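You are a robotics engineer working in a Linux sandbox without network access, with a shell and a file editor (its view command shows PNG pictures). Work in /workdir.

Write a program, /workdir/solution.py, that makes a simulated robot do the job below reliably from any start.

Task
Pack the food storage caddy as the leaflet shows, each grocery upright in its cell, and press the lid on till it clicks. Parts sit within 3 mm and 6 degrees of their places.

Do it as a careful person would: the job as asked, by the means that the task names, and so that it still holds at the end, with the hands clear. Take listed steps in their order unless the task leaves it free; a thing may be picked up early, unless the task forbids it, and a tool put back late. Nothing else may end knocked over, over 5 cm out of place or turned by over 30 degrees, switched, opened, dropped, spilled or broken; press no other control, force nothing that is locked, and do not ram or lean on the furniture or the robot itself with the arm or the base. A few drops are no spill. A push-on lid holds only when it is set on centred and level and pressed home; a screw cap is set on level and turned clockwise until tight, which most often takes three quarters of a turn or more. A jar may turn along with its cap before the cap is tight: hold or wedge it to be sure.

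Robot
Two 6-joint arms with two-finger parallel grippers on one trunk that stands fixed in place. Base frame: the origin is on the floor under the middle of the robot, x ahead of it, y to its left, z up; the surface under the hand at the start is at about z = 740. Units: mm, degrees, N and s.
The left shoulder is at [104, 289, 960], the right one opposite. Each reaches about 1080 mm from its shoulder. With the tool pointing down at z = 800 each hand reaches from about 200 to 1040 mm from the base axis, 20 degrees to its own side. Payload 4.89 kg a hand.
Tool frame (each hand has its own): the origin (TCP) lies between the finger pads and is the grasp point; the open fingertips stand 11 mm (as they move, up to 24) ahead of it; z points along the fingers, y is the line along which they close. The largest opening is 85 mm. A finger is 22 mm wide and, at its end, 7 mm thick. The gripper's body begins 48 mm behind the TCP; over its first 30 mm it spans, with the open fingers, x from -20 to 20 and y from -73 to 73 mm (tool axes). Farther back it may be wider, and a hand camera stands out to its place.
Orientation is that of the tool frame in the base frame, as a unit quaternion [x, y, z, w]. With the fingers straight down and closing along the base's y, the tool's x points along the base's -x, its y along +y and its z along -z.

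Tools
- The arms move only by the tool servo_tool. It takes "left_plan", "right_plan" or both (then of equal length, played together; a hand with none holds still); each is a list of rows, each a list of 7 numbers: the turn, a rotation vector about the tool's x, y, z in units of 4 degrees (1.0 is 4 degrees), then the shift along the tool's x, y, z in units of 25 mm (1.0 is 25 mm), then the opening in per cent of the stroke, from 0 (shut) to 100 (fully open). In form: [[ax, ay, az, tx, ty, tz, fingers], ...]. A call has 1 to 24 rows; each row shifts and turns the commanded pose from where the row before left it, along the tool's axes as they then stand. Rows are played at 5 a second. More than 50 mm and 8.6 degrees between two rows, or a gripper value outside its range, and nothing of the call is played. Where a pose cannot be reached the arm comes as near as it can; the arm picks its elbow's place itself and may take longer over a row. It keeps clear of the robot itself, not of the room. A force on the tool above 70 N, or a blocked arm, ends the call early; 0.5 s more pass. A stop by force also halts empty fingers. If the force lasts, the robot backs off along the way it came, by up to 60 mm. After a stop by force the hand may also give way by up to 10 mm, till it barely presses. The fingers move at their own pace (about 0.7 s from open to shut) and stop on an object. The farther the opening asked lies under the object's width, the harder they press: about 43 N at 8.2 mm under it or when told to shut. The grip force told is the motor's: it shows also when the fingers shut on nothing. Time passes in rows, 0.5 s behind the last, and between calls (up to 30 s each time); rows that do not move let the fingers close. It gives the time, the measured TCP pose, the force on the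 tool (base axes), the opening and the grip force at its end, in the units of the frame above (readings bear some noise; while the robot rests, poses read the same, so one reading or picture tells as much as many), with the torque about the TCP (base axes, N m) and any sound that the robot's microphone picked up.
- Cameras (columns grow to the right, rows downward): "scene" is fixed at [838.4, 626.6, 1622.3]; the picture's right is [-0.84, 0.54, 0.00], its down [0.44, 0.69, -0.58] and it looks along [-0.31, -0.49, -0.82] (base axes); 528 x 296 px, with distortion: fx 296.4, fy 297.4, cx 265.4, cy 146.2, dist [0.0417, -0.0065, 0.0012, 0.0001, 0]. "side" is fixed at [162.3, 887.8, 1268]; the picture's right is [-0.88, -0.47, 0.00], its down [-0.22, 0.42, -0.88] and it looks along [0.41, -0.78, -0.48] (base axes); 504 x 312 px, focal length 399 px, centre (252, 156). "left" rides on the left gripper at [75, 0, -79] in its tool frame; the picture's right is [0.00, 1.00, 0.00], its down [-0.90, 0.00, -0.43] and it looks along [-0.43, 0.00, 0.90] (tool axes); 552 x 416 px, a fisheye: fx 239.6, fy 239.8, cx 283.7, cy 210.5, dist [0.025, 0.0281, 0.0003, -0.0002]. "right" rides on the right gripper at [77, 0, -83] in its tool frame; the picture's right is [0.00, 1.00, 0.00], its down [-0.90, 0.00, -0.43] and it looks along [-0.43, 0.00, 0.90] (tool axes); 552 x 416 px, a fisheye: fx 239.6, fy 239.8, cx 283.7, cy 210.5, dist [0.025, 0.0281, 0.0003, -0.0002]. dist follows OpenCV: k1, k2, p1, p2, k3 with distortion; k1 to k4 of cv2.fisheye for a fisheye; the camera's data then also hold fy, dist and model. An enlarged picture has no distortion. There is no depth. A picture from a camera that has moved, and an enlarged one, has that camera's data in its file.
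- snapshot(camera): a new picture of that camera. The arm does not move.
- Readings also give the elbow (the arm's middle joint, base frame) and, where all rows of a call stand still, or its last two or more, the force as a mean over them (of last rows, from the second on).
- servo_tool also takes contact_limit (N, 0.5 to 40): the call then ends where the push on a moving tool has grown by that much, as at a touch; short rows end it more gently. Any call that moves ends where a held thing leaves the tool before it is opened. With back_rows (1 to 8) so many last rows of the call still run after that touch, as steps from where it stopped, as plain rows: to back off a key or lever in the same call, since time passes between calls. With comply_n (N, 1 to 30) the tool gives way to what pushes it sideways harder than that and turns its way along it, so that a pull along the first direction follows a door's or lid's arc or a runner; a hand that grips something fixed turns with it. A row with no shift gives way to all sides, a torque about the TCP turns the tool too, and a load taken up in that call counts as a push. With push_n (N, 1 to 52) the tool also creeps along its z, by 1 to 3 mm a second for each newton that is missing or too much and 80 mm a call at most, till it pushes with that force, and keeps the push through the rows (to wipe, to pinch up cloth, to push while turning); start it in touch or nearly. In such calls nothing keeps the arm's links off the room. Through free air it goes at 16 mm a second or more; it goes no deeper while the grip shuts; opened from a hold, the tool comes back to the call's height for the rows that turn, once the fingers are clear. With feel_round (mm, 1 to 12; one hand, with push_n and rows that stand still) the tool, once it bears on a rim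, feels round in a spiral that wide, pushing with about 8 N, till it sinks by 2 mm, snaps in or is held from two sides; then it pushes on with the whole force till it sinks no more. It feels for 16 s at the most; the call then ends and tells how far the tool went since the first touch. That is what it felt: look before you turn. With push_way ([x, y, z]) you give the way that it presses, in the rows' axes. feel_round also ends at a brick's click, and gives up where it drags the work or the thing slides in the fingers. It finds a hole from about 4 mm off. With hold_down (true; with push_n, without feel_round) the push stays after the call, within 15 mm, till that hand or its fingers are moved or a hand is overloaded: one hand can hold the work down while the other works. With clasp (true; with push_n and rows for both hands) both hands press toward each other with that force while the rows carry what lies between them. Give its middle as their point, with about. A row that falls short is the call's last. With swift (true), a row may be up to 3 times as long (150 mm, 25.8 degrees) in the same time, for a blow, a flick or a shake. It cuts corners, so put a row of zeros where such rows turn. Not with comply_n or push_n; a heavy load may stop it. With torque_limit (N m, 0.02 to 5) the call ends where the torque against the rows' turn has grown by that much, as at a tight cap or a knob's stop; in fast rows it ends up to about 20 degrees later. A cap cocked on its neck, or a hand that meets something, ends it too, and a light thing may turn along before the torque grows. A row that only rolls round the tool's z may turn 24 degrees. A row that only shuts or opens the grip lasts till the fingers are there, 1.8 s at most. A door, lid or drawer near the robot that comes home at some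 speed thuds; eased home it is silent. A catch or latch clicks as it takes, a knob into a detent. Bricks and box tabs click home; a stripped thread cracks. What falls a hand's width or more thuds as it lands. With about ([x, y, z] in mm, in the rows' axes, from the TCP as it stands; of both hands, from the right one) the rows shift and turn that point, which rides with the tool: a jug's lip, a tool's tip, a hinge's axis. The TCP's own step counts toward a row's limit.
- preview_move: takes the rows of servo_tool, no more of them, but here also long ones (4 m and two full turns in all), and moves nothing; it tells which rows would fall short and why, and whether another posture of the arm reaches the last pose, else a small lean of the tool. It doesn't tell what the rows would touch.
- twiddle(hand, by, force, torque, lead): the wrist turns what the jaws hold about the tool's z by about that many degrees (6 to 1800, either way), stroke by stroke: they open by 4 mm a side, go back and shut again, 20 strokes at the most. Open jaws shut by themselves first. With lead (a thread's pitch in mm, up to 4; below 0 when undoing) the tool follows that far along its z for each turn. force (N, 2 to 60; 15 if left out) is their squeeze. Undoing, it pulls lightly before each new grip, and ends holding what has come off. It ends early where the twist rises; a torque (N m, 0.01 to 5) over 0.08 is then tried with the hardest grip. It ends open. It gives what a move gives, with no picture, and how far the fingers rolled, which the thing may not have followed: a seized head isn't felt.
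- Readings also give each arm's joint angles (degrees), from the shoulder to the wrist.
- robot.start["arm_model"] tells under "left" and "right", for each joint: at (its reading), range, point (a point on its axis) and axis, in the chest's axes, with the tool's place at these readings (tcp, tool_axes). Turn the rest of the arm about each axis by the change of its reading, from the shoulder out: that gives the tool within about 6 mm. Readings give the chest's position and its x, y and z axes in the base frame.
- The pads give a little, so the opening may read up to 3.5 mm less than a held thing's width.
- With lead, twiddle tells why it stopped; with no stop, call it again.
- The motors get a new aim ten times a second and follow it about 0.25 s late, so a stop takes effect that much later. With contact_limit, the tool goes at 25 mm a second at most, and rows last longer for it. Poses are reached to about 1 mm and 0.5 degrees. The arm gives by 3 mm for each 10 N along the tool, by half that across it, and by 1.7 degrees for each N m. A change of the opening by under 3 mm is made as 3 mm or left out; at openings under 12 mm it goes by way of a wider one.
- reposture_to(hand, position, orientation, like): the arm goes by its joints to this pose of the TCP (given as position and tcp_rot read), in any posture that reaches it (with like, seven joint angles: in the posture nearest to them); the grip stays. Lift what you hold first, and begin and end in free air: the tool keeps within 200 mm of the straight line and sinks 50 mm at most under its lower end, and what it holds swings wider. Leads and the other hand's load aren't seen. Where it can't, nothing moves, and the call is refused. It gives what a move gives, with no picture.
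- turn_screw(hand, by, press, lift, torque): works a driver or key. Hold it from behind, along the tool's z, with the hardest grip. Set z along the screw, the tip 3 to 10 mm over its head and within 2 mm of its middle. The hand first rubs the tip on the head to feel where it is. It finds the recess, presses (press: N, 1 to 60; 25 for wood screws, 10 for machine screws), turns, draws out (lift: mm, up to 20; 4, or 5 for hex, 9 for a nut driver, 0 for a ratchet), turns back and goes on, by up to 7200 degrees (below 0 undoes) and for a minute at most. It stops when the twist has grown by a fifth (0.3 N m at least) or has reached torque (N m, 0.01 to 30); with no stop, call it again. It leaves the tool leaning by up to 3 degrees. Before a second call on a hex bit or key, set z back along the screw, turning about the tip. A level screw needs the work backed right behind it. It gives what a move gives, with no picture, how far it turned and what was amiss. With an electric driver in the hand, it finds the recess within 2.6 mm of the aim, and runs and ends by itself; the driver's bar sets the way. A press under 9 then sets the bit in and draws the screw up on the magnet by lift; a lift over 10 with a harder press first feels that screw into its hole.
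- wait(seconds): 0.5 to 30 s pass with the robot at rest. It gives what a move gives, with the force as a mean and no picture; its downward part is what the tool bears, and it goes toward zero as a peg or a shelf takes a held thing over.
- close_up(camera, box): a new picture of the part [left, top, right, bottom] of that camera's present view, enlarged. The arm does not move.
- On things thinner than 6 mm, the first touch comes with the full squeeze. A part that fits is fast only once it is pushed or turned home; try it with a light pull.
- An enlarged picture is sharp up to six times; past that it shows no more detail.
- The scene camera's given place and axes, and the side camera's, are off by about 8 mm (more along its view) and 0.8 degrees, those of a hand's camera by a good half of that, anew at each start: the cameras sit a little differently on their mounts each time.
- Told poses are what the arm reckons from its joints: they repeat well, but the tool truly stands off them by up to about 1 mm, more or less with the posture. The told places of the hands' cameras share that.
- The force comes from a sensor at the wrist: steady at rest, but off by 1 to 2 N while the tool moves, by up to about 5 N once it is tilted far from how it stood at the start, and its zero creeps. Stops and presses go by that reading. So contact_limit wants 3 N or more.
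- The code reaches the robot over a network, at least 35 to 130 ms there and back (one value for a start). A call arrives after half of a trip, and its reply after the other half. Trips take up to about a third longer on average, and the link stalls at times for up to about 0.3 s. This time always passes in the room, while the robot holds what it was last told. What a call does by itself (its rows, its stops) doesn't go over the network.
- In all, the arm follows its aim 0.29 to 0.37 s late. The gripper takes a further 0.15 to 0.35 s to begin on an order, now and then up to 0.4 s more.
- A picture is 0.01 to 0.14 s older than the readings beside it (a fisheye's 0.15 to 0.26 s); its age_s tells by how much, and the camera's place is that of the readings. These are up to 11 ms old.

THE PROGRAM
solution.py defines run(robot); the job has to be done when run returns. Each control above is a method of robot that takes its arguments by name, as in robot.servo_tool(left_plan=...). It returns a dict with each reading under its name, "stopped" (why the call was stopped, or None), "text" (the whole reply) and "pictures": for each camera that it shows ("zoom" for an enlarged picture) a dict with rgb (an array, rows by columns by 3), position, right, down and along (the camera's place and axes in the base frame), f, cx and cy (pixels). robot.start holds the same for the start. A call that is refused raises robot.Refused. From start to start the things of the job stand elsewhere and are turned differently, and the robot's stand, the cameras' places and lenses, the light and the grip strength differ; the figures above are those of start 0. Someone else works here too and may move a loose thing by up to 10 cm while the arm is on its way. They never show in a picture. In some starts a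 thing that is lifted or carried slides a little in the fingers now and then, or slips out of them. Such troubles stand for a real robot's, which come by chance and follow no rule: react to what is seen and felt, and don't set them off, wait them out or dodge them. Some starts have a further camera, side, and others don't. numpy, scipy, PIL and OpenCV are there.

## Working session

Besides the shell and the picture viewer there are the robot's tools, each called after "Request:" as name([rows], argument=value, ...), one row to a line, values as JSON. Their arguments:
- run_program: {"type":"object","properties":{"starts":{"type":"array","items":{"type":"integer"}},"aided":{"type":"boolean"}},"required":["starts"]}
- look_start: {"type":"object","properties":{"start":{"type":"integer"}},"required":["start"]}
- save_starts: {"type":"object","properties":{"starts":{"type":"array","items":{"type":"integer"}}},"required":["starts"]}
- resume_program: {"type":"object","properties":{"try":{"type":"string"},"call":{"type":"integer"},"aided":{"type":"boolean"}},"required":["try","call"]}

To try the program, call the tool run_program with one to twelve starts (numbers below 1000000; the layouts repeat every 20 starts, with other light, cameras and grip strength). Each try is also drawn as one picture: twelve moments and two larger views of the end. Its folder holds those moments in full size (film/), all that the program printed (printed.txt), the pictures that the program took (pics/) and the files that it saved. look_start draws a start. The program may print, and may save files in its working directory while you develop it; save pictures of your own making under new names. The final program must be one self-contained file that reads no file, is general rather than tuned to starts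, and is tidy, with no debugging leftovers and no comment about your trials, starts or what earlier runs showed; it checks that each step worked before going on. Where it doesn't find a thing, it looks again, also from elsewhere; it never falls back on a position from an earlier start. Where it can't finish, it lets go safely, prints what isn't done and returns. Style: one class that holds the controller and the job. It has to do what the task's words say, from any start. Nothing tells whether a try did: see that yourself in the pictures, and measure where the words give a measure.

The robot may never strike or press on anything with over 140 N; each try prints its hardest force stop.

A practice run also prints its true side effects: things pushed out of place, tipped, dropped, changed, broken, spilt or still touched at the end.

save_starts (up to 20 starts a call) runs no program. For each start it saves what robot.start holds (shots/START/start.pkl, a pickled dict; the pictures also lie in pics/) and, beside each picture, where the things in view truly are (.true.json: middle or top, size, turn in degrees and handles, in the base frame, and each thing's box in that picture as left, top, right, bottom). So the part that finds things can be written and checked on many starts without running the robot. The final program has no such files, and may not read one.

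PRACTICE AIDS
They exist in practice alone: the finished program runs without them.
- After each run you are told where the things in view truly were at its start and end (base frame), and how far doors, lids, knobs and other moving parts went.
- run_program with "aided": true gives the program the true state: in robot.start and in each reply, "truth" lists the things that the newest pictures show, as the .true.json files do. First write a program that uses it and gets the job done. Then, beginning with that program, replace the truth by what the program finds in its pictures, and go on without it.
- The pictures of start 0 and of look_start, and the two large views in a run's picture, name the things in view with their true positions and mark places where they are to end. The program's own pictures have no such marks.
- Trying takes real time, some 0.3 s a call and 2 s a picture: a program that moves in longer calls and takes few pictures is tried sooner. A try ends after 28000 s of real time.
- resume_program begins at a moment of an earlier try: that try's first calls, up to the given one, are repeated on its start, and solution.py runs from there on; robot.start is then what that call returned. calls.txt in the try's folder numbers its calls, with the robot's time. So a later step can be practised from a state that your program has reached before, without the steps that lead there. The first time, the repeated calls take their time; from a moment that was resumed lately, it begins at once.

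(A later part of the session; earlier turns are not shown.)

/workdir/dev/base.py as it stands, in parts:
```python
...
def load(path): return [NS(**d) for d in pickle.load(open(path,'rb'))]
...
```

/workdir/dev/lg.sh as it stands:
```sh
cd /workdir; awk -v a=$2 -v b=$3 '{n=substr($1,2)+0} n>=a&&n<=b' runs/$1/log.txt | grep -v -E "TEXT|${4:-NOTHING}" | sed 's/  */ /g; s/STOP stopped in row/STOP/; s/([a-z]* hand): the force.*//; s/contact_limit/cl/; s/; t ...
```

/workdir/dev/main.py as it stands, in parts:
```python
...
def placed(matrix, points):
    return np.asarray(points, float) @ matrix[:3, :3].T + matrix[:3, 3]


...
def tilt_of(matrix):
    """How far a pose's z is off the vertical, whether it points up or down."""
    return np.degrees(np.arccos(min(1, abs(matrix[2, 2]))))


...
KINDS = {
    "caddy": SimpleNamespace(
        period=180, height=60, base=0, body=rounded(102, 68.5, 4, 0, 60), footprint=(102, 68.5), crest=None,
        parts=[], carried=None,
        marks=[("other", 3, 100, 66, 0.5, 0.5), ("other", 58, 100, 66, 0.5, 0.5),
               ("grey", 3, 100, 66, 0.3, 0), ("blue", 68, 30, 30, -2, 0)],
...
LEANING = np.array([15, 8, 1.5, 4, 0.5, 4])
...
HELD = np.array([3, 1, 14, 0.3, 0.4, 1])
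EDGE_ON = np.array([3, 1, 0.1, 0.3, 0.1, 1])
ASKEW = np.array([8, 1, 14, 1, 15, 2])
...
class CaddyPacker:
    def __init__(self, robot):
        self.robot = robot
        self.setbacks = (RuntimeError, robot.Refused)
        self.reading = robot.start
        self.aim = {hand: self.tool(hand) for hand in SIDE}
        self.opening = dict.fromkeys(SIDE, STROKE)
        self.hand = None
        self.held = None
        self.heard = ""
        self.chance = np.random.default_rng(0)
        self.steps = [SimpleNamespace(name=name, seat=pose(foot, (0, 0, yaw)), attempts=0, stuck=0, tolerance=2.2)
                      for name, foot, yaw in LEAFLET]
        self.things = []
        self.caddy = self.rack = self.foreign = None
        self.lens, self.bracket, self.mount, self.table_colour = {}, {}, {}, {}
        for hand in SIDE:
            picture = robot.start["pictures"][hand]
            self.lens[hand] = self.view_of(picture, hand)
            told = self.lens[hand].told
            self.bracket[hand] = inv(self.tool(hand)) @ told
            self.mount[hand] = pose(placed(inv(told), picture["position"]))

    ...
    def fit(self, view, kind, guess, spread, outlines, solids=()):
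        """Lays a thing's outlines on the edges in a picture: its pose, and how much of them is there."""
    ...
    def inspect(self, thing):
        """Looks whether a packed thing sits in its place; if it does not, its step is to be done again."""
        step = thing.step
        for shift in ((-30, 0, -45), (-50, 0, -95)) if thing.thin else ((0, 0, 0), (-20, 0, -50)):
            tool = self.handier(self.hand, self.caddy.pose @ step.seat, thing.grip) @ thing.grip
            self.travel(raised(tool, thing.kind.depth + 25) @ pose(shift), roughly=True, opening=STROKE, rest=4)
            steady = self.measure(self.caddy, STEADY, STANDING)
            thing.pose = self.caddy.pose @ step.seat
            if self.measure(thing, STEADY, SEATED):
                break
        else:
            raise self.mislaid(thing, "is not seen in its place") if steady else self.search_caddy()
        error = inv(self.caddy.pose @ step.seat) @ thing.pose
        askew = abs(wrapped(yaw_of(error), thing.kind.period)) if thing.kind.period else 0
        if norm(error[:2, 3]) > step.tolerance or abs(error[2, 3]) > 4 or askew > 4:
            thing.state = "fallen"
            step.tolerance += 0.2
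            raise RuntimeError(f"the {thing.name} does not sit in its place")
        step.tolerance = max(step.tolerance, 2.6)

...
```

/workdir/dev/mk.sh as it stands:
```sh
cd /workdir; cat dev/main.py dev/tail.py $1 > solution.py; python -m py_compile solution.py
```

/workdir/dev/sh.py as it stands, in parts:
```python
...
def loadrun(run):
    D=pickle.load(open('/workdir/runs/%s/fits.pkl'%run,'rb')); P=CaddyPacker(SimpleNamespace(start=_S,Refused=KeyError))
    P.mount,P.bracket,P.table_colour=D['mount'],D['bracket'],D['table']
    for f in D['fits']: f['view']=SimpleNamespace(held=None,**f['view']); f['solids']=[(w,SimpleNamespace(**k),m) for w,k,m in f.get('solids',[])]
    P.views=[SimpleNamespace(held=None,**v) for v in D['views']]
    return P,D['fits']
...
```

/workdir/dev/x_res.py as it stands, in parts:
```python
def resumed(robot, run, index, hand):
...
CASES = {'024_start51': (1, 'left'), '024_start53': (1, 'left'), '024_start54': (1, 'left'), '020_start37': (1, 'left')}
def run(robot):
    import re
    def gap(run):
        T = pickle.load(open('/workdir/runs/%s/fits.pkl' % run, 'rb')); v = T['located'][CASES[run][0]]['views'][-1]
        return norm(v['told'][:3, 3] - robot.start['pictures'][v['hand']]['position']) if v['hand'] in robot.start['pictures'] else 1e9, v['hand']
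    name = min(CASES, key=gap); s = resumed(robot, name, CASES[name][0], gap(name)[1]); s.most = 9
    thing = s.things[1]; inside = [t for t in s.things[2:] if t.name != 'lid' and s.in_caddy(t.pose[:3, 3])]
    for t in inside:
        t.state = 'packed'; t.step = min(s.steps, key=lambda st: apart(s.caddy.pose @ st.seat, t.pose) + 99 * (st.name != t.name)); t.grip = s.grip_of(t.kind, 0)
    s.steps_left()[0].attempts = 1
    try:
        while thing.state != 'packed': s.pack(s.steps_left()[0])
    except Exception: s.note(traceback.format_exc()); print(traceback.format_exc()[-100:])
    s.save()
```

```bash
cd /workdir; sh dev/lg.sh 029_start68 322 380 | cut -c1-170; grep -n "sho" runs/029_start58/log.txt | head -0; sh dev/lg.sh 029_start58 84 104
```

```text
[322] LOCATE 1 jar 0.44 [451. -90. 781.] tilt 1 err [-1. -1. -1.] true tilt 0
[322] SEARCHED jar standing [451. -90. 781.] tilt 1 err [-1. -1. -1.] true tilt 0
[322] plan jar [451.38 -90.79] -> [ 634.92 -206.56] cost 0.35 right take -5 lean 0
[323] mv r [451.4 -90.8 917.9] yaw -5.0 {'opening': 85.3} e [-0. -0.3 -0.1] [-0.1 0.1 0. ] F [-0.3, -0.1, -0.5] w 85.1 0.1 t 498.1 
[324] FIT 86 jar sup 0.95 d [-1.1 0.6 0.2] [ 0. -0. -0.2] at [450.3 -90. 740.2] true-est(tool) [ 0.2 -1. 0.2] yaw -0.0 tilt 0
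[325] mv r [450.3 -90. 852.9] yaw -5.0 {'opening': 85.3} e [-0.4 -0.4 -0.2] [-0.1 0. 0. ] F [0.1, -0.2, 0.0] w 85.1 0.2 t 499.9 
[326] FIT 87 jar sup 0.92 d [ 0.1 0. -0. ] [ 0. -0. -0.2] at [450.4 -90. 740.2] true-est(tool) [ 0.3 -1. 0.2] yaw -0.0 tilt 0
[327] mv r [450.4 -90. 852.9] yaw -5.0 {'opening': 70} e [-0.3 -0.4 -0.3] [-0.1 0. 0. ] F [0.3, 0.1, 0.1] w 70.4 0.0 t 502.3 
[328] mv r [450.4 -90. 822.9] yaw -5.0 {'cl': 6} e [-0.2 -0.2 -0.3] [-0.1 0. 0. ] F [-0.1, -0.3, 0.1] w 70.4 0.1 t 504.5 
[329] mv r [450.4 -90. 822.9] yaw -5.0 {'opening': 40} e [-0.1 -0.3 -0.3] [-0.1 0. 0. ] F [-0.1, 0.0, 0.8] w 48.6 19.2 t 506.4 
[330] mv r [450.4 -90. 842.9] yaw -5.0 e [-0.1 -0.7 -0.5] [-0.1 0. 0. ] F [0.0, 0.0, -2.4] w 48.6 19.2 t 507.6 
[331] mv r [450.4 -90. 947.9] yaw -5.0 e [-0.3 -0.8 -0.2] [-0.1 0.1 0. ] F [0.6, -0.2, -2.1] w 48.6 19.4 t 509.2 
[332] mv r [ 634.9 -206.6 947.9] yaw -58.6 e [-0.5 0.5 0.4] [-0.3 0. -0.2] F [0.7, -0.2, -2.0] w 48.6 19.3 t 511.7 
[333] FIT 88 jar HELD sup 1.00 d [ 0.7 0.6 -1.4] [-0.1 -0. 0. ] at [ 636.6 -206.8 863.2] true-est(tool) [ 1.6 -0.9 -0.8] yaw -0.0 tilt 0
[334] FIT 89 caddy sup 0.86 d [ 0.9 1.1 -0.5] [-0. -0. -0.2] at [ 618.9 -134.7 739.3] true-est(tool) [ 0.2 -0.9 -0.7] yaw -0.3 tilt 0
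[334] FIT 90 caddy sup 0.85 d [ 0.9 1.1 -0.5] [-0. -0. -0.2] at [ 618.9 -134.7 739.3] true-est(tool) [ 0.2 -0.9 -0.7] yaw -0.3 tilt 0
[335] mv r [ 634.5 -207.5 924.3] yaw -58.7 e [ 0. 0.3 -0. ] [-0.2 0. 0.1] F [0.1, -0.4, -1.7] w 48.6 19.2 t 514.3 
[336] FIT 91 jar HELD sup 0.98 d [ 0.1 0.1 -0.1] [-0. -0. 0.] at [ 635.9 -207.4 840. ] true-est(tool) [ 1.4 -1.4 -1. ] yaw -0.0 tilt 0
[337] FIT 92 caddy sup 0.91 d [ 0.1 -0.1 0. ] [-0. -0. 0.] at [ 618.8 -134.8 739.3] true-est(tool) [ 0.2 -0.8 -0.7] yaw -0.3 tilt 0
[337] FIT 93 caddy sup 0.91 d [ 0.1 -0.1 0. ] [-0. -0. 0.] at [ 618.8 -134.8 739.3] true-est(tool) [ 0.2 -0.8 -0.7] yaw -0.3 tilt 0
[338] mv r [ 634.3 -207.6 924.3] yaw -58.7 e [ 0. 0.6 -0.1] [-0.2 -0. 0.1] F [0.1, -0.4, -1.9] w 48.6 19.0 t 516.3 
[339] mv r [ 634.3 -207.6 848.3] yaw -58.7 {'cl': 5} e [-0.5 0. 0.4] [-0.2 -0. 0.1] F [0.2, -0.6, -1.8] w 48.6 18.7 t 520.4 
[340] mv r [ 634.3 -207.6 848.3] yaw -58.7 e [-0.5 0. 0.2] [-0.2 -0. 0.1] F [0.2, -0.5, -1.6] w 48.6 18.9 t 521.6 
[341] mv r [ 634.1 -207.3 848.5] yaw -58.7 e [-0.8 0. 0.4] [-0.3 -0. 0.1] F [0.3, -0.6, -1.5] w 48.6 19.3 t 522.8 
[342] mv r [ 634. -207.1 848.6] yaw -58.6 e [-1.1 0.1 0.5] [-0.4 -0. 0.2] F [0.4, -0.5, -1.8] w 48.6 19.4 t 523.9 
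[343] mv r [ 633.8 -206.8 848.8] yaw -58.6 e [-0.1 0.8 0.3] [0.2 0.2 0.3] F [0.2, -0.6, -2.3] w 48.6 19.6 t 525.0 
[344] mv r [ 633.8 -206.8 831.3] yaw -58.6 {'cl': 5} e [-0. 0.6 0.4] [0.2 0.2 0.3] F [-0.4, -0.4, -2.2] w 48.6 19.1 t 526.8 
[345] mv r [ 633.8 -206.8 822.3] yaw -58.6 {'cl': 4} e [-0. 0.4 -5.3] [0.2 0.2 0.3] F [0.2, -0.4, -2.3] w 48.6 19.3 t 528.7 STOP 7 
[345] short -0.7132543001180238
[346] mv r [ 634.2 -206.6 827.6] yaw -58.8 {'opening': 59} e [-0.1 -0.1 -0.1] [-0. 0. 0.] F [0.1, 0.1, 0.2] w 59.5 0.1 t 530.7 
[347] mv r [ 634.2 -206.6 870.6] yaw -58.8 e [ 0. -0.2 -0.4] [-0.1 -0.2 -0.5] F [0.3, 0.2, -0.3] w 59.5 0.0 t 532.0 
[348] mv r [ 634.4 -207.6 870.6] yaw -58.7 {'opening': 85.3} e [-0.4 -0.2 -0.3] [-0.2 -0. -0.6] F [-0.1, -0.6, -0.3] w 85.1 0.0 t 533.8 
[349] FIT 94 caddy sup 0.92 d [0.2 0. 0.4] [-0. -0. 0.] at [ 618.8 -135. 739.7] true-est(tool) [ 0.4 -0.6 -0.3] yaw -0.3 tilt 0
[349] FIT 95 caddy sup 0.92 d [0.2 0. 0.4] [-0. -0. 0.] at [ 618.8 -135. 739.7] true-est(tool) [ 0.4 -0.6 -0.3] yaw -0.3 tilt 0
[350] FIT 96 jar sup 1.00 d [-2.1 -0.5 0. ] [ 0. -0. -0.] at [ 633.9 -206.5 743.7] true-est(tool) [ 0.9 -0.5 -0.3] yaw -0.0 tilt 0
[350] RESULT jar [-2.08 -0.46 0.03] [ 0.02 -0.01 -0.01]
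[351] mv r [ 634.4 -207.6 910. ] yaw -58.7 e [-0.4 -0.2 0.1] [-0.3 -0.1 -0.5] F [-0.2, -0.5, 0.4] w 85.1 0.1 t 536.0 
[351] REVIEW
[352] mv r [ 634.4 -207.8 871. ] yaw -58.7 {'opening': 85.3} e [ 0.1 0. -0.3] [-0.2 -0. -0.6] F [0.2, -0.2, 0.2] w 85.1 0.1 t 537.8 
[353] FIT 97 caddy sup 0.92 d [-0.3 -0.1 0.2] [-0. -0. -0.] at [ 618.8 -134.8 739.9] true-est(tool) [ 0.2 -0.8 -0.1] yaw -0.3 tilt 0
[353] FIT 98 caddy sup 0.92 d [-0.3 -0.1 0.2] [-0. -0. -0.] at [ 618.8 -134.8 739.9] true-est(tool) [ 0.2 -0.8 -0.1] yaw -0.3 tilt 0
[354] FIT 99 jar sup 1.00 d [-2.1 -0.4 -0. ] [ 0. -0. -0.] at [ 634. -206.3 743.8] true-est(tool) [ 0.7 -0.7 -0.2] yaw 0.0 tilt 0
[354] RESULT jar [-2.06 -0.44 -0.02] [ 0.02 -0.01 -0.01]
[355] mv r [ 634.4 -207.8 910. ] yaw -58.7 e [ 0.3 -0.4 0.5] [-0.4 -0.1 -0.6] F [0.2, -0.8, 0.1] w 85.1 0.0 t 540.1 
[356] mv r [ 569.6 -193.3 910. ] yaw 31.3 e [ 0.4 -0.2 0.7] [-0.1 -0.3 -0.4] F [-0.2, -0.4, 0.4] w 85.1 0.1 t 543.2 
[357] mv r [ 569.6 -193.3 870.2] yaw 31.3 {'opening': 85.3} e [ 0.4 -0.2 0.2] [-0.1 -0.3 -0.3] F [0.0, -0.2, 0.5] w 85.1 0.0 t 545.0 
[358] FIT 100 caddy sup 0.80 d [-0.9 -0.9 -0. ] [ 0. -0. 0.1] at [ 618.1 -133.6 739.9] true-est(tool) [ 0.8 -1.1 -0.2] yaw -0.4 tilt 0
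[358] FIT 101 caddy sup 0.80 d [-0.9 -0.9 -0. ] [ 0. -0. 0.1] at [ 618.1 -133.6 739.8] true-est(tool) [ 0.8 -1.1 -0.2] yaw -0.4 tilt 0
[359] FIT 102 jar sup 0.96 d [ 0.5 -0.2 0.1] [0. 0. 0.] at [ 569.3 -191. 744. ] true-est(tool) [-0. -1.2 -0. ] yaw -0.0 tilt 0
[359] RESULT jar [ 0.45 -0.2 0.1 ] [-0.02 0.01 0. ]
[360] mv r [ 569.6 -193.3 910. ] yaw 31.3 e [ 0.2 -0.5 -0.2] [-0.1 -0.3 -0.3] F [-0.4, -0.3, -0.2] w 85.1 0.0 t 547.2 
[361] mv r [666.3 -77.3 910. ] yaw 31.4 e [0.9 0.6 0.3] [-0. -0. -0.2] F [0.1, -0.2, 0.1] w 85.1 0.0 t 548.9 
[362] mv r [666.3 -77.3 875.4] yaw 31.4 {'opening': 85.3} e [ 1.2 0.3 -0.1] [-0. -0.1 -0.2] F [0.0, -0.5, 0.2] w 85.1 0.1 t 550.7 
[363] FIT 103 caddy sup 0.89 d [ 0.2 0.2 -0.1] [-0. -0. -0.2] at [ 618.3 -133.9 739.8] true-est(tool) [ 0.8 -0.8 -0.2] yaw -0.2 tilt 0
[363] FIT 104 caddy sup 0.89 d [ 0.2 0.2 -0.1] [-0. -0. -0.2] at [ 618.3 -133.9 739.8] true-est(tool) [ 0.8 -0.8 -0.2] yaw -0.2 tilt 0
[364] FIT 105 can sup 0.78 d [-0.4 0.2 -1.1] [-0. -0. -0.] at [667.3 -76.8 742.7] true-est(tool) [ 0.9 -0.9 -1.3] yaw -0.0 tilt 0
[364] FIT 106 can sup 0.79 d [-1. 0.2 -3.2] [0.2 0.1 0.2] at [667.8 -76.5 740.6] true-est(tool) [ 1.4 -1. -3.4] yaw 0.0 tilt 0
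[364] RESULT can [-0.44 0.23 -1.11] [-0.01 0.01 -0.02]
[365] mv r [666.3 -77.3 910. ] yaw 31.4 e [1.1 0.8 0.1] [-0. -0.1 -0.2] F [-0.2, -0.6, 0.1] w 85.1 0.0 t 553.5 
[366] mv r [601.1 -61.2 910. ] yaw -58.8 e [ 0.5 -0.6 0.3] [-0.2 -0.2 -0.2] F [0.4, 0.0, 0.1] w 85.1 0.1 t 556.7 
[367] mv r [601.1 -61.2 875.5] yaw -58.8 {'opening': 85.3} e [ 0.6 -0.9 0.2] [-0.2 -0.1 -0.3] F [0.3, -0.2, 0.6] w 85.1 0.1 t 558.5 
[368] FIT 107 caddy sup 0.98 d [ 0.9 0.4 -0. ] [-0.1 0. 0.1] at [ 618.5 -134.9 739.8] true-est(tool) [ 0.2 -0.5 -0.2] yaw -0.3 tilt 0
[369] FIT 108 can sup 0.88 d [ 0.5 -0.4 -0.3] [-0. -0. 0.] at [601.8 -62.5 743.5] true-est(tool) [-0.1 -1. -0.5] yaw -0.0 tilt 0
[369] FIT 109 can sup 0.88 d [ 0.6 -0.4 -0.3] [-0.1 -0.1 0.3] at [601.8 -62.6 743.5] true-est(tool) [-0. -1. -0.5] yaw -0.0 tilt 0
[369] RESULT can [ 0.5 -0.36 -0.33] [ 0.01 -0.08 0.01]
[370] mv r [601.1 -61.2 910. ] yaw -58.8 e [ 0.5 -0.5 -0.1] [-0.2 -0.1 -0.3] F [0.0, -0.2, 0.1] w 85.1 0.1 t 560.7 
[371] mv r [ 586.4 -127.9 910. ] yaw -13.8 e [ 0.7 -0.8 0.1] [-0.1 -0.2 -0.3] F [-0.1, 0.0, 0.3] w 85.1 0.0 t 562.6 
[372] mv r [ 586.4 -127.9 877.8] yaw -13.8 {'opening': 85.3} e [ 0.7 -0.2 0.3] [-0.1 -0.3 -0.2] F [-0.1, 0.2, 0.8] w 85.1 0.1 t 564.4 
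[373] FIT 110 caddy sup 0.91 d [-0.8 0.2 -0.1] [-0. -0. 0.] at [ 618.9 -134.1 739.6] true-est(tool) [ 0.7 -1.1 -0.4] yaw -0.3 tilt 0
[373] FIT 111 caddy sup 0.91 d [-0.8 0.2 -0.1] [-0. -0. 0.] at [ 618.9 -134.1 739.6] true-est(tool) [ 0.7 -1.1 -0.4] yaw -0.3 tilt 0
[374] FIT 112 saltine stack sup 0.99 d [0.2 0.1 0.1] [ 0. -0. -0.1] at [ 586.5 -126.2 743.7] true-est(tool) [ 0.3 -0.9 -0.3] yaw -0.2 tilt 0
[374] RESULT saltine stack [0.17 0.05 0.06] [ 0.01 -0.02 -0.12]
[375] mv r [ 586.4 -127.9 910. ] yaw -13.8 e [ 1. -0.4 0.2] [-0.1 -0.3 -0.2] F [0.0, 0.2, -0.4] w 85.1 0.1 t 566.7 
[376] mv r [ 651.6 -142.9 910. ] yaw -13.8 e [ 0.8 -0.5 0.5] [-0.2 -0. -0.4] F [-0.1, -0.4, 0.0] w 85.1 0.0 t 567.9 
[377] mv r [ 651.6 -142.9 881.5] yaw -13.8 {'opening': 85.3} e [ 1.4 -0.2 -0.1] [-0.1 -0.3 -0.3] F [-0.2, -0.5, 0.3] w 85.1 0.1 t 569.6 
[378] FIT 113 caddy sup 0.90 d [ 0.4 -0.4 0.1] [-0. -0. -0.1] at [ 618.5 -134.4 739.7] true-est(tool) [ 0.3 -0.7 -0.3] yaw -0.2 tilt 0
[378] FIT 114 caddy sup 0.90 d [ 0.4 -0.4 0.1] [-0. -0. -0.1] at [ 618.5 -134.4 739.7] true-est(tool) [ 0.3 -0.7 -0.3] yaw -0.2 tilt 0
[379] FIT 115 saltine stack sup 0.98 d [ 0.4 -0.1 0.1] [ 0. -0. 0.1] at [ 651.4 -142.6 743.8] true-est(tool) [ 0.2 -0.5 -0.2] yaw -0.4 tilt 0
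[379] RESULT saltine stack [ 0.39 -0.1 0.11] [ 0.02 -0.01 0.14]
[379] REVIEWED
[379] plan lid [455. 114.] -> [ 618.47 -134.39] cost 0.67 right take 30 lean 0
[380] mv r [ 651.6 -142.9 910. ] yaw -13.8 e [0.8 0. 0.6] [-0.1 -0.3 -0.3] F [0.0, -0.1, -0.1] w 85.1 0.2 t 571.8 
[84] mv l [777.6 326.1 850.7] yaw 83.9 {'opening': 85.3} e [-0.2 0.7 1.3] [-0.1 0.2 0.1] F [-0.3, -0.5, 0.6] w 85.3 0.1 t 141.3 
[85] FIT 11 short p. sup 0.95 d [0.1 0.1 0.1] [2.7 0. 0. ] at [770.6 286.7 745.1] true-est(tool) [0.6 0.2 0. ] yaw 0.1 tilt 3
[86] mv l [773.3 286.4 850.7] yaw 83.9 {'opening': 20} e [-0.1 0.8 0.7] [0. 0.2 0.1] F [-0.4, 1.1, 0.4] w 20.5 0.0 t 143.4 
[87] mv l [773.3 286.4 823.7] yaw 83.9 {'cl': 6} e [0. 0.8 0.7] [-0.1 0.1 0.1] F [-0.3, 0.4, 0.7] w 20.2 0.0 t 145.6 
[88] mv l [773.3 286.4 823.7] yaw 83.9 {'opening': 0} e [-0. 1.2 0.7] [-0.2 0.1 -0. ] F [-1.8, 0.4, 0.4] w 2.9 30.2 t 147.8 
[89] mv l [773.3 286.4 843.7] yaw 83.9 e [-0.3 0.9 0.9] [0. 0.2 0.1] F [-0.2, 0.6, -0.8] w 2.9 30.0 t 149.0 
[90] mv l [773.3 286.4 948.7] yaw 83.9 e [-0.4 1. 1.2] [-0.1 0.1 0.1] F [-0.2, 0.3, -0.2] w 2.9 29.8 t 150.6 
[91] mv l [712.3 0.7 943.7] yaw 84.1 e [-0.5 0.6 0.8] [-0.1 0.1 0.3] F [-0.2, 0.7, -0.2] w 2.9 29.9 t 153.2 
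[92] FIT 12 short p. HELD sup 0.95 d [-2. 0.1 -0. ] [-0. -0. -0.1] at [711.3 -1. 864.2] true-est(tool) [-1.9 -0.5 -0.8] yaw 0.2 tilt 0
[93] FIT 13 caddy sup 0.95 d [ 0.8 -0.5 -0.1] [-0.1 0. 0. ] at [678.2 4.7 740.9] true-est(tool) [-0.3 0.3 0.9] yaw -0.1 tilt 0
[93] FIT 14 caddy sup 0.95 d [ 0.8 -0.5 -0.1] [-0.1 0. 0. ] at [678.2 4.7 740.9] true-est(tool) [-0.3 0.3 0.9] yaw -0.1 tilt 0
[94] mv l [711.8 3.2 900.7] yaw 84.2 e [-0. 0.6 0.1] [ 0. 0.2 -0.1] F [-0.4, -0.2, 0.3] w 2.9 29.2 t 156.1 
[95] FIT 15 short p. HELD sup 0.94 d [-0.4 -0. 0. ] [ 0. -0. -0.] at [710.8 0.6 821.9] true-est(tool) [-2.3 0.1 -1.1] yaw -0.2 tilt 0
[96] FIT 16 caddy sup 1.00 d [ 0. -0.1 0.2] [-0.1 0. -0.1] at [678.2 4.8 741. ] true-est(tool) [-0.2 0.2 1. ] yaw -0.0 tilt 0
[97] mv l [711.8 3.7 900.7] yaw 84.2 e [0.4 0.6 0. ] [ 0. 0.2 -0.2] F [-0.4, 0.1, 0.3] w 2.9 29.9 t 158.0 
[98] mv l [711.8 3.7 884.7] yaw 84.2 {'cl': 5} e [-0.8 0.6 0.7] [ 0. 0.2 -0.2] F [-0.3, 0.2, 0.1] w 2.9 30.1 t 159.6 
[99] mv l [711.8 3.7 884.7] yaw 84.2 e [-0.7 0.7 0.8] [ 0. 0.2 -0.2] F [-0.4, 0.2, -0.1] w 2.9 30.1 t 160.8 
[100] mv l [712.3 3.1 885.3] yaw 84.0 e [-0.1 0.6 0.6] [ 0. 0.3 -0.3] F [-0.4, 0.5, -0.2] w 2.9 29.6 t 162.0 
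[101] mv l [712.3 3.4 885.4] yaw 83.9 e [0.1 0.5 0.7] [0. 0.4 0.1] F [-0.5, 0.4, 0.1] w 2.9 30.2 t 163.2 
[102] mv l [712.4 3.7 885.4] yaw 84.2 e [-0.9 0.5 1.2] [-0.2 -0.1 -0.2] F [0.1, -0.1, -0.1] w 2.9 29.8 t 164.4 
[103] mv l [712.4 3.7 825.7] yaw 84.2 {'cl': 5} e [ -1.1 -0. -51.7] [-0.2 -0.1 -0.2] F [-1.0, 0.1, 1.4] w 2.9 29.9 t 165.8 STOP 4 
[103] short 54.660131250326685
[103] SETBACK the short p. does not go down
[104] mv l [712.5 4.4 943.7] yaw 84.3 e [0.2 1.4 0.3] [ 0. 0. -0.] F [-0.2, 0.2, -0.5] w 2.9 30.0 t 167.2 
```

```bash
cd /workdir; cat > dev/cb4.py <<'E'
import sys; sys.path.insert(0,'/workdir/dev')
from sh import *
import glob,os
from multiprocessing import Pool
def one(run):
    P,F=loadrun(os.path.basename(run)); out=[]; first=False
    for i,f in enumerate(F):
        if 'partition' not in f['name']: continue
        if not f['held']: first=np.array_equal(f['spread'],LEANING); pick=f; continue
        if not first or not f['truth']: continue
        first=False; k=KINDS[f['name']]
        tool=f['view'].told@inv(P.bracket[f['view'].hand]); c=np.array(f['truth']['centre']); err=lambda at:(c-placed(at,(0,0,35)))@tool[:3,:3]
        row=dict(run=os.path.basename(run),i=i,name=f['name'],g=err(f['guess']),tilt=f['truth'].get('tilt'),lean=tilt_of(tool),var=[])
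        for sp in ([3,1,.1,.3,.1,1],[3,1,14,.3,.4,1],[1,1,3,.3,.1,1],[.3,1,3,.3,.1,1]):
            at,s=P.fit(f['view'],k,f['guess'],np.array(sp,float),k.outlines); row['var'].append(np.r_[err(at),s])
        out.append(row)
    return out
if __name__=='__main__':
    R=sum(Pool(2).map(one,sorted(r for a in sys.argv[1:] for r in glob.glob('/workdir/runs/%s*'%a))),[])
    pickle.dump(R,open('/workdir/v/cb4.pkl','wb'))
    for n in ('short partition','long partition'):
        r=[x for x in R if x['name']==n and norm(x['g'])<20]; G=np.array([x['g'] for x in r]); V=np.array([x['var'] for x in r])
        print(n,len(r),'guess',G.mean(0),G.std(0))
        for j in range(V.shape[1]): print('   var',j,V[:,j].mean(0),V[:,j].std(0),'n|x-.4|>1.2:',(abs(V[:,j,0]-.4)>1.2).sum())
        print('   guess n>1.2',(abs(G[:,0]-.4)>1.2).sum())
        for x in r:
            if abs(x['g'][0]-.4)>1.2 or abs(x['var'][0][0]-.4)>1.5 and 'short' in n or abs(x['g'][2])>2.5: print('     ',x['run'],x['i'],'g',x['g'].round(1),x['tilt'],*[v[[0,2,3]].round(1) for v in x['var']])
E
time python dev/cb4.py 017 018 019 020 024 029
```

```text
short partition 65 guess [0.21 0.02 0.77] [1.15 0.47 2.29]
   var 0 [-0.08 -0.18  0.77  0.85] [1.2  0.55 2.29 0.25] n|x-.4|>1.2: 18
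   var 1 [-0.52 -0.18  1.77  0.88] [1.03 0.5  4.75 0.17] n|x-.4|>1.2: 20
   var 2 [ 0.2  -0.16  0.84  0.87] [0.96 0.57 2.08 0.21] n|x-.4|>1.2: 11
   var 3 [ 0.22 -0.16  0.84  0.87] [0.95 0.59 2.09 0.21] n|x-.4|>1.2: 11
   guess n>1.2 13
      017_start16 11 g [-0.9  0.4 -0.5] 0 [-1.1 -0.5  1. ] [-0.9 -1.2  0.9] [-1.  -0.7  1. ] [-1.  -0.7  1. ]
      017_start16 19 g [-1.5  0.3 -1.2] 0 [-1.5 -1.2  0.5] [-1.5  7.3  0.8] [-1.5 -1.2  0.9] [-1.5 -1.2  0.9]
      017_start18 19 g [0.5 0.3 2.7] 0 [-0.2  2.7  1. ] [0.2 0.3 1. ] [0.5 2.4 0.9] [0.5 2.4 0.9]
      017_start21 11 g [1.1 0.5 9.2] 10 [1.  9.2 1. ] [-1.8 17.2  0.9] [1.  9.6 1. ] [1.  9.6 1. ]
      017_start22 11 g [-0.9 -0.2 -1.3] 0 [-0.6 -1.3  1. ] [-1.4  6.8  0.9] [-0.8 -0.5  1. ] [-0.9 -0.5  1. ]
      017_start23 11 g [ 0.8 -0.   4.6] 0 [0.5 4.6 0.9] [0.6 7.5 0.9] [0.8 4.8 1. ] [0.8 4.8 0.9]
      017_start24 11 g [ 1.1 -0.1  6. ] 0 [0.8 6.  0.9] [ 0.8 -0.6  1. ] [1.1 5.4 0.9] [1.1 5.4 0.9]
      017_start24 19 g [ 0.5 -0.3  5.3] 0 [0.1 5.3 0.9] [ 0.3 -0.8  1. ] [0.5 4.7 0.9] [0.5 4.7 0.9]
      017_start26 11 g [-0.6 -0.7 -2.8] 2 [-2.4 -2.8  0.9] [-2.6 -6.   0.9] [-0.6 -3.   0.9] [-0.6 -3.   0.9]
      017_start3 11 g [-0.1 -0.4  3.5] 0 [-0.3  3.5  0.9] [-0.7  2.3  0.9] [-0.1  3.4  0.9] [-0.1  3.4  0.9]
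      018_start21 21 g [-0.9 -0.2  0.4] 0 [-0.9  0.4  0.8] [-1.  11.3  0.9] [-0.9  0.9  0.9] [-0.9  0.9  0.9]
      018_start28 21 g [-0.8  0.6  0.4] 1 [-1.   0.4  0.9] [-2.3 -2.8  0.9] [-0.8  0.1  1. ] [-0.8  0.1  1. ]
      018_start29 16 g [-0.3 -0.2  3.7] 0 [-0.3  3.7  0.8] [-0.6 -1.1  0.8] [-0.3  3.2  0.8] [-0.3  3.2  0.8]
      018_start29 26 g [-0.8 -0.3  2.7] 0 [-1.2  2.7  0.8] [-1.  -1.8  0.8] [-0.8  2.2  0.8] [-0.8  2.2  0.8]
      018_start30 28 g [4.6 0.  5.3] 0 [4.6 5.3 0. ] [-0.7 -0.1  0.7] [3.7 4.4 0. ] [3.6 4.3 0. ]
      019_start12 15 g [3.8 2.6 3.4] 7 [3.9 3.3 0.1] [-5.3 -5.5  0.1] [4.3 3.9 0.1] [4.3 3.9 0.1]
      019_start12 39 g [-2.2  0.8 -1. ] 2 [-1.9 -1.3  0.2] [-0.6  0.6  0.4] [-0.9  0.2  0.2] [-0.9  0.2  0.2]
      019_start30 28 g [-3.5  0.2 -4.1] 1 [-3.5 -4.1  0. ] [-0.4 -1.   0.7] [-0.4 -1.2  0.6] [-0.4 -1.2  0.6]
      020_start32 14 g [-1.1 -0.1  5.5] 1 [-1.8  5.5  1. ] [-0.9 -1.   1. ] [-1.3  4.6  1. ] [-1.1  4.8  0.9]
      024_start53 12 g [ 2. -0. -2.] 0 [ 1.7 -2.   1. ] [ 0.6 -1.5  0.9] [ 1.9 -2.   1. ] [ 2.  -1.9  1. ]
      024_start55 26 g [ 2.7 -1.1  4. ] 0 [2.7 4.  0. ] [-0.3  0.9  0.4] [-0.4  1.2  0.4] [-0.4  1.3  0.4]
      029_start58 12 g [ 0.  -0.4 -0.8] 0 [-1.9 -0.8  0.9] [-1.9 -1.2  0.9] [ 0.  -0.8  1. ] [ 0.  -0.8  1. ]
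      029_start68 23 g [0.7 0.2 4.5] 0 [-0.1  4.5  0.9] [0.1 0.7 0.9] [0.7 4.3 0.9] [0.7 4.4 0.9]
long partition 36 guess [ 0.51 -0.02  0.58] [0.95 0.5  1.48]
   var 0 [ 0.35 -0.2   0.65  0.83] [0.68 0.54 1.9  0.24] n|x-.4|>1.2: 2
   var 1 [ 0.24 -0.25  0.2   0.87] [0.61 0.51 1.1  0.17] n|x-.4|>1.2: 1
   var 2 [ 0.28 -0.19  0.27  0.86] [0.74 0.57 1.1  0.18] n|x-.4|>1.2: 4
   var 3 [ 0.31 -0.16  0.15  0.85] [0.78 0.58 1.12 0.18] n|x-.4|>1.2: 4
   guess n>1.2 7
      017_start12 3 g [1.2 0.  3.4] 0 [1.9 3.4 0.9] [1.4 0.2 1. ] [1.3 2.  1. ] [1.2 2.1 0.9]
      017_start18 3 g [ 1.8 -0.2  0.1] 0 [0.3 0.1 0.9] [0.6 1.4 1. ] [ 1.8 -0.6  0.9] [ 1.8 -0.6  0.9]
      018_start21 3 g [-0.6 -0.4  3.4] 0 [0.4 3.4 0.9] [0.1 0.9 1. ] [-0.4  2.7  0.9] [-0.6  3.   0.9]
      018_start30 5 g [ 1.8 -0.5  2.8] 0 [-1.7  6.2  0.5] [-0.2  0.7  0.7] [-0.3  0.9  0.7] [-0.3  1.   0.7]
      018_start31 5 g [-1.1  0.5 -0.4] 0 [-0.4 -1.1  0.7] [-0.7 -0.1  0.6] [-0.7  0.   0.6] [-0.7  0.   0.6]
      019_start30 5 g [3.  0.4 3.8] 0 [1.6 5.1 0.1] [-0.3  0.5  0.7] [-0.4  0.7  0.6] [-0.4  0.7  0.6]
      020_start32 3 g [-1.  -0.5  5.2] 0 [1.2 5.2 0.9] [ 0.6 -0.8  1. ] [-1.1  4.   0.9] [-1.   3.9  0.9]
      020_start36 3 g [ 2.2  0.5 -1.1] 0 [ 0.2 -1.1  0.9] [ 0.3 -1.1  0.9] [ 2.2 -2.1  0.9] [ 2.2 -2.2  0.9]
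      024_start55 3 g [ 2.3 -1.6  3.4] 2 [1.3 4.4 0.1] [-1.1  0.1  0.5] [-1.1  0.4  0.5] [-1.1  0.4  0.5]
real	0m37.792s
user	1m3.774s
sys	0m8.420s
```

```bash
cd /workdir; python - <<'E'
p='dev/main.py'; s=open(p).read()
def rep(a,b):
    global s
    assert s.count(a)==1,a
    s=s.replace(a,b)
rep('EDGE_ON = np.array([3, 1, 0.1, 0.3, 0.1, 1])','EDGE_ON = np.array([0.3, 1, 3, 0.3, 0.1, 1])')
rep('tolerance=2.2)','tolerance=1.8)')
rep('max(step.tolerance, 2.6)','max(step.tolerance, 2.4)')
open(p,'w').write(s)
p='dev/x_res.py'; s=open(p).read()
rep("name = min(CASES, key=gap); s = resumed(robot, name, CASES[name][0], gap(name)[1])","name = FORCE; s = resumed(robot, name, CASES[name][0], gap(name)[1])")
s+="\nFORCE = '024_start54'\n"
open(p,'w').write(s)
E
sh dev/mk.sh dev/x_res.py; sh dev/lg.sh 024_start54 60 140 | grep -v " mv " | head -30; sed -n 88,96p runs/024_start54/calls.txt | cut -c1-150; python - <<'E'
import pickle
D=pickle.load(open('/workdir/runs/024_start54/fits.pkl','rb'))
print([(l['name'],l['views'][-1]['hand']) for l in D['located']])
E
```

```text
[61] SLIP long p.
[63] LOST [762.85 96.42 948.74] [763.6 96.8 949.5] None 0.0 None
[63] SETBACK the long p. slipped out of the fingers
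[63] SEARCH long p. [763.49 96.69 870.76]
[63] SEARCHED long p. standing [763. 96. 780.] tilt 0 err [30. 2. -1.] true tilt 53
[63] plan long p. [762.85 96.42] -> [551.05 -44.32] cost 3.27 left take -86 lean 0
[64] MOVED long p. [793. 98. 779.] yaw -86.0 tilt 53 nearest before 32 tool at [763.6 96.8 949.5]
[65] FIT 3 long p. sup 0.38 d [ 8.9 3.5 -0. ] [0.9 0. 0. ] at [766.9 87.7 745. ] true-est(tool) [ 8.7 27.2 1.1] yaw 0.3 tilt 53
[65] SETBACK the long p. is not where it was
[65] SEARCH long p. [762.85 96.42 745. ]
[79] LOCATE 0 long p. 0.56 [793. 99. 780.] tilt 57 err [ 0. -1. -1.] true tilt 53
[93] LOCATE 1 long p. 0.56 [792. 99. 779.] tilt 57 err [ 1. -1. -0.] true tilt 53
[93] SEARCHED long p. fallen [792. 99. 779.] tilt 57 err [ 1. -1. -0.] true tilt 53
[93] RETRIEVE long p. cost 15.5 left tilt 0 roll 17 grip [ -0. -13. 76.] [ 0. 0.84 -0.55] gape 44.0 skew 0 tight 0.0
[97] SETBACK the long p. could not be got at
[98] SEARCH long p. [763.01 96.82 760.18]
[112] LOCATE 2 long p. 0.56 [794. 99. 777.] tilt 60 err [ 1. -1. -1.] true tilt 58
[126] LOCATE 3 long p. 0.56 [794. 99. 777.] tilt 60 err [ 1. -1. -1.] true tilt 58
[126] SEARCHED long p. fallen [794. 99. 777.] tilt 60 err [ 1. -1. -1.] true tilt 58
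[126] RETRIEVE long p. cost 21.0 right tilt 45 roll 160 grip [ 0. -24. 59.] [-0. 0.97 0.26] gape 44.0 skew 0 tight 0.0
[130] SETBACK the right hand did not get through (out of reach)
[130] SEARCH long p. [763.74 96.77 759.43]
88 147.5 s servo_tool
89 147.6 s snapshot
90 149.9 s servo_tool
91 149.9 s snapshot
92 153.3 s servo_tool
93 153.3 s snapshot
94 160.9 s servo_tool
95 163.1 s servo_tool
96 166.8 s servo_tool
[('long partition', 'left'), ('long partition', 'left'), ('long partition', 'left'), ('long partition', 'left'), ('long partition', 'left'), ('long partition', 'left'), ('long partition', 'left'), ('long partition', 'left')]
```

Request:
resume_program(try="024_start54", call=93, aided=true)

```text
start 54: the program ran to its end; ended at 776 s after 326 calls; force stops 2, the hardest at 80 N; side effects: none; picture: runs/030_start54/film.png
truly, at the start (base frame, mm): storage caddy middle [551.0, -45.0, 770.0], turned -91.0 degrees; long partition middle [761.0, 96.0, 780.0], turned -86.0 degrees; short partition middle [726.0, 94.0, 780.0], turned -86.0 degrees; short partition middle [691.0, 92.0, 780.0], turned -86.0 degrees; tomato paste can middle [397.0, -19.0, 783.0], turned 3.0 degrees; tomato paste can middle [446.0, -201.0, 783.0], turned 7.0 degrees; saltine stack middle [333.0, -210.0, 783.0], turned -121.0 degrees; saltine stack middle [406.0, -109.0, 783.0], turned -44.0 degrees; salsa jar middle [687.0, -100.0, 780.0], turned 73.0 degrees; salsa jar middle [763.0, -316.0, 780.0], turned -59.0 degrees; caddy lid middle [520.0, 227.0, 777.0], turned -88.0 degrees; hot sauce bottle middle [637.0, 393.0, 799.0], turned -105.0 degrees; mild sauce bottle middle [719.0, 393.0, 799.0], turned -80.0 degrees; medium sauce bottle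 middle [555.0, 393.0, 799.0], turned -115.0 degrees; medium sauce bottle middle [637.0, 475.0, 799.0], turned -30.0 degrees; hot sauce bottle middle [719.0, 475.0, 799.0], turned -15.0 degrees
truly, at the end (base frame, mm): storage caddy middle [551.0, -45.0, 770.0], turned -91.0 degrees; long partition middle [797.0, 95.0, 760.0], turned -89.0 degrees; short partition middle [721.0, 94.0, 780.0], turned -89.0 degrees; short partition middle [689.0, 94.0, 780.0], turned -89.0 degrees; tomato paste can middle [397.0, -19.0, 783.0], turned 3.0 degrees; tomato paste can middle [446.0, -201.0, 783.0], turned 7.0 degrees; saltine stack middle [333.0, -210.0, 783.0], turned -121.0 degrees; saltine stack middle [406.0, -109.0, 783.0], turned -44.0 degrees; salsa jar middle [687.0, -100.0, 780.0], turned 73.0 degrees; salsa jar middle [763.0, -316.0, 780.0], turned -59.0 degrees; caddy lid middle [520.0, 227.0, 777.0], turned -88.0 degrees; partition block middle [722.0, 94.0, 748.0], turned -89.0 degrees; leaflet middle [904.0, -79.0, 873.0], turned -90.0 degrees; mild sauce bottle middle [719.0, 393.0, 799.0], turned -80.0 degrees; hot sauce bottle middle [637.0, 393.0, 799.0], turned -105.0 degrees; hot sauce bottle middle [719.0, 475.0, 799.0], turned -15.0 degrees
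truly, parts that move: yellow mailer left inner wall turns from 90 (shut) to 0 (open) degrees: 0 at the start, 0 to 0 on the way, 0 at the end; yellow mailer left back ear turns from 90 (shut) to 0 (open) degrees: 0 at the start, 0 to 0 on the way, 0 at the end
Setback: the long partition was not caught by the fingers.
Looking for the long partition.
Setback: the long partition was not caught by the fingers.
Looking for the long partition.
Setback: the long partition was not caught by the fingers.
Looking for the long partition.
Setback: the long partition had to be drawn clear.
Looking for the long partition.
Setback: the long partition was not caught by the fingers.
Looking for the long partition.
Setback: the left hand did not get through (stopped in row 2 (left hand): the force on the tool changed by as much as was asked).
Looking for the long partition.
Setback: the long partition was not caught by the fingers.
Looking for the long partition.
Setback: the long partition had to be drawn clear.
Looking for the long partition.
Setback: the long partition was not caught by the fingers.
Looking for the long partition.
Setback: the long partition was not caught by the fingers.

                           ^^^^^^^^^^^^^^^^^^^^^^^^^^^^^^^^^^^^^^^
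TimeoutError: too many searches
```

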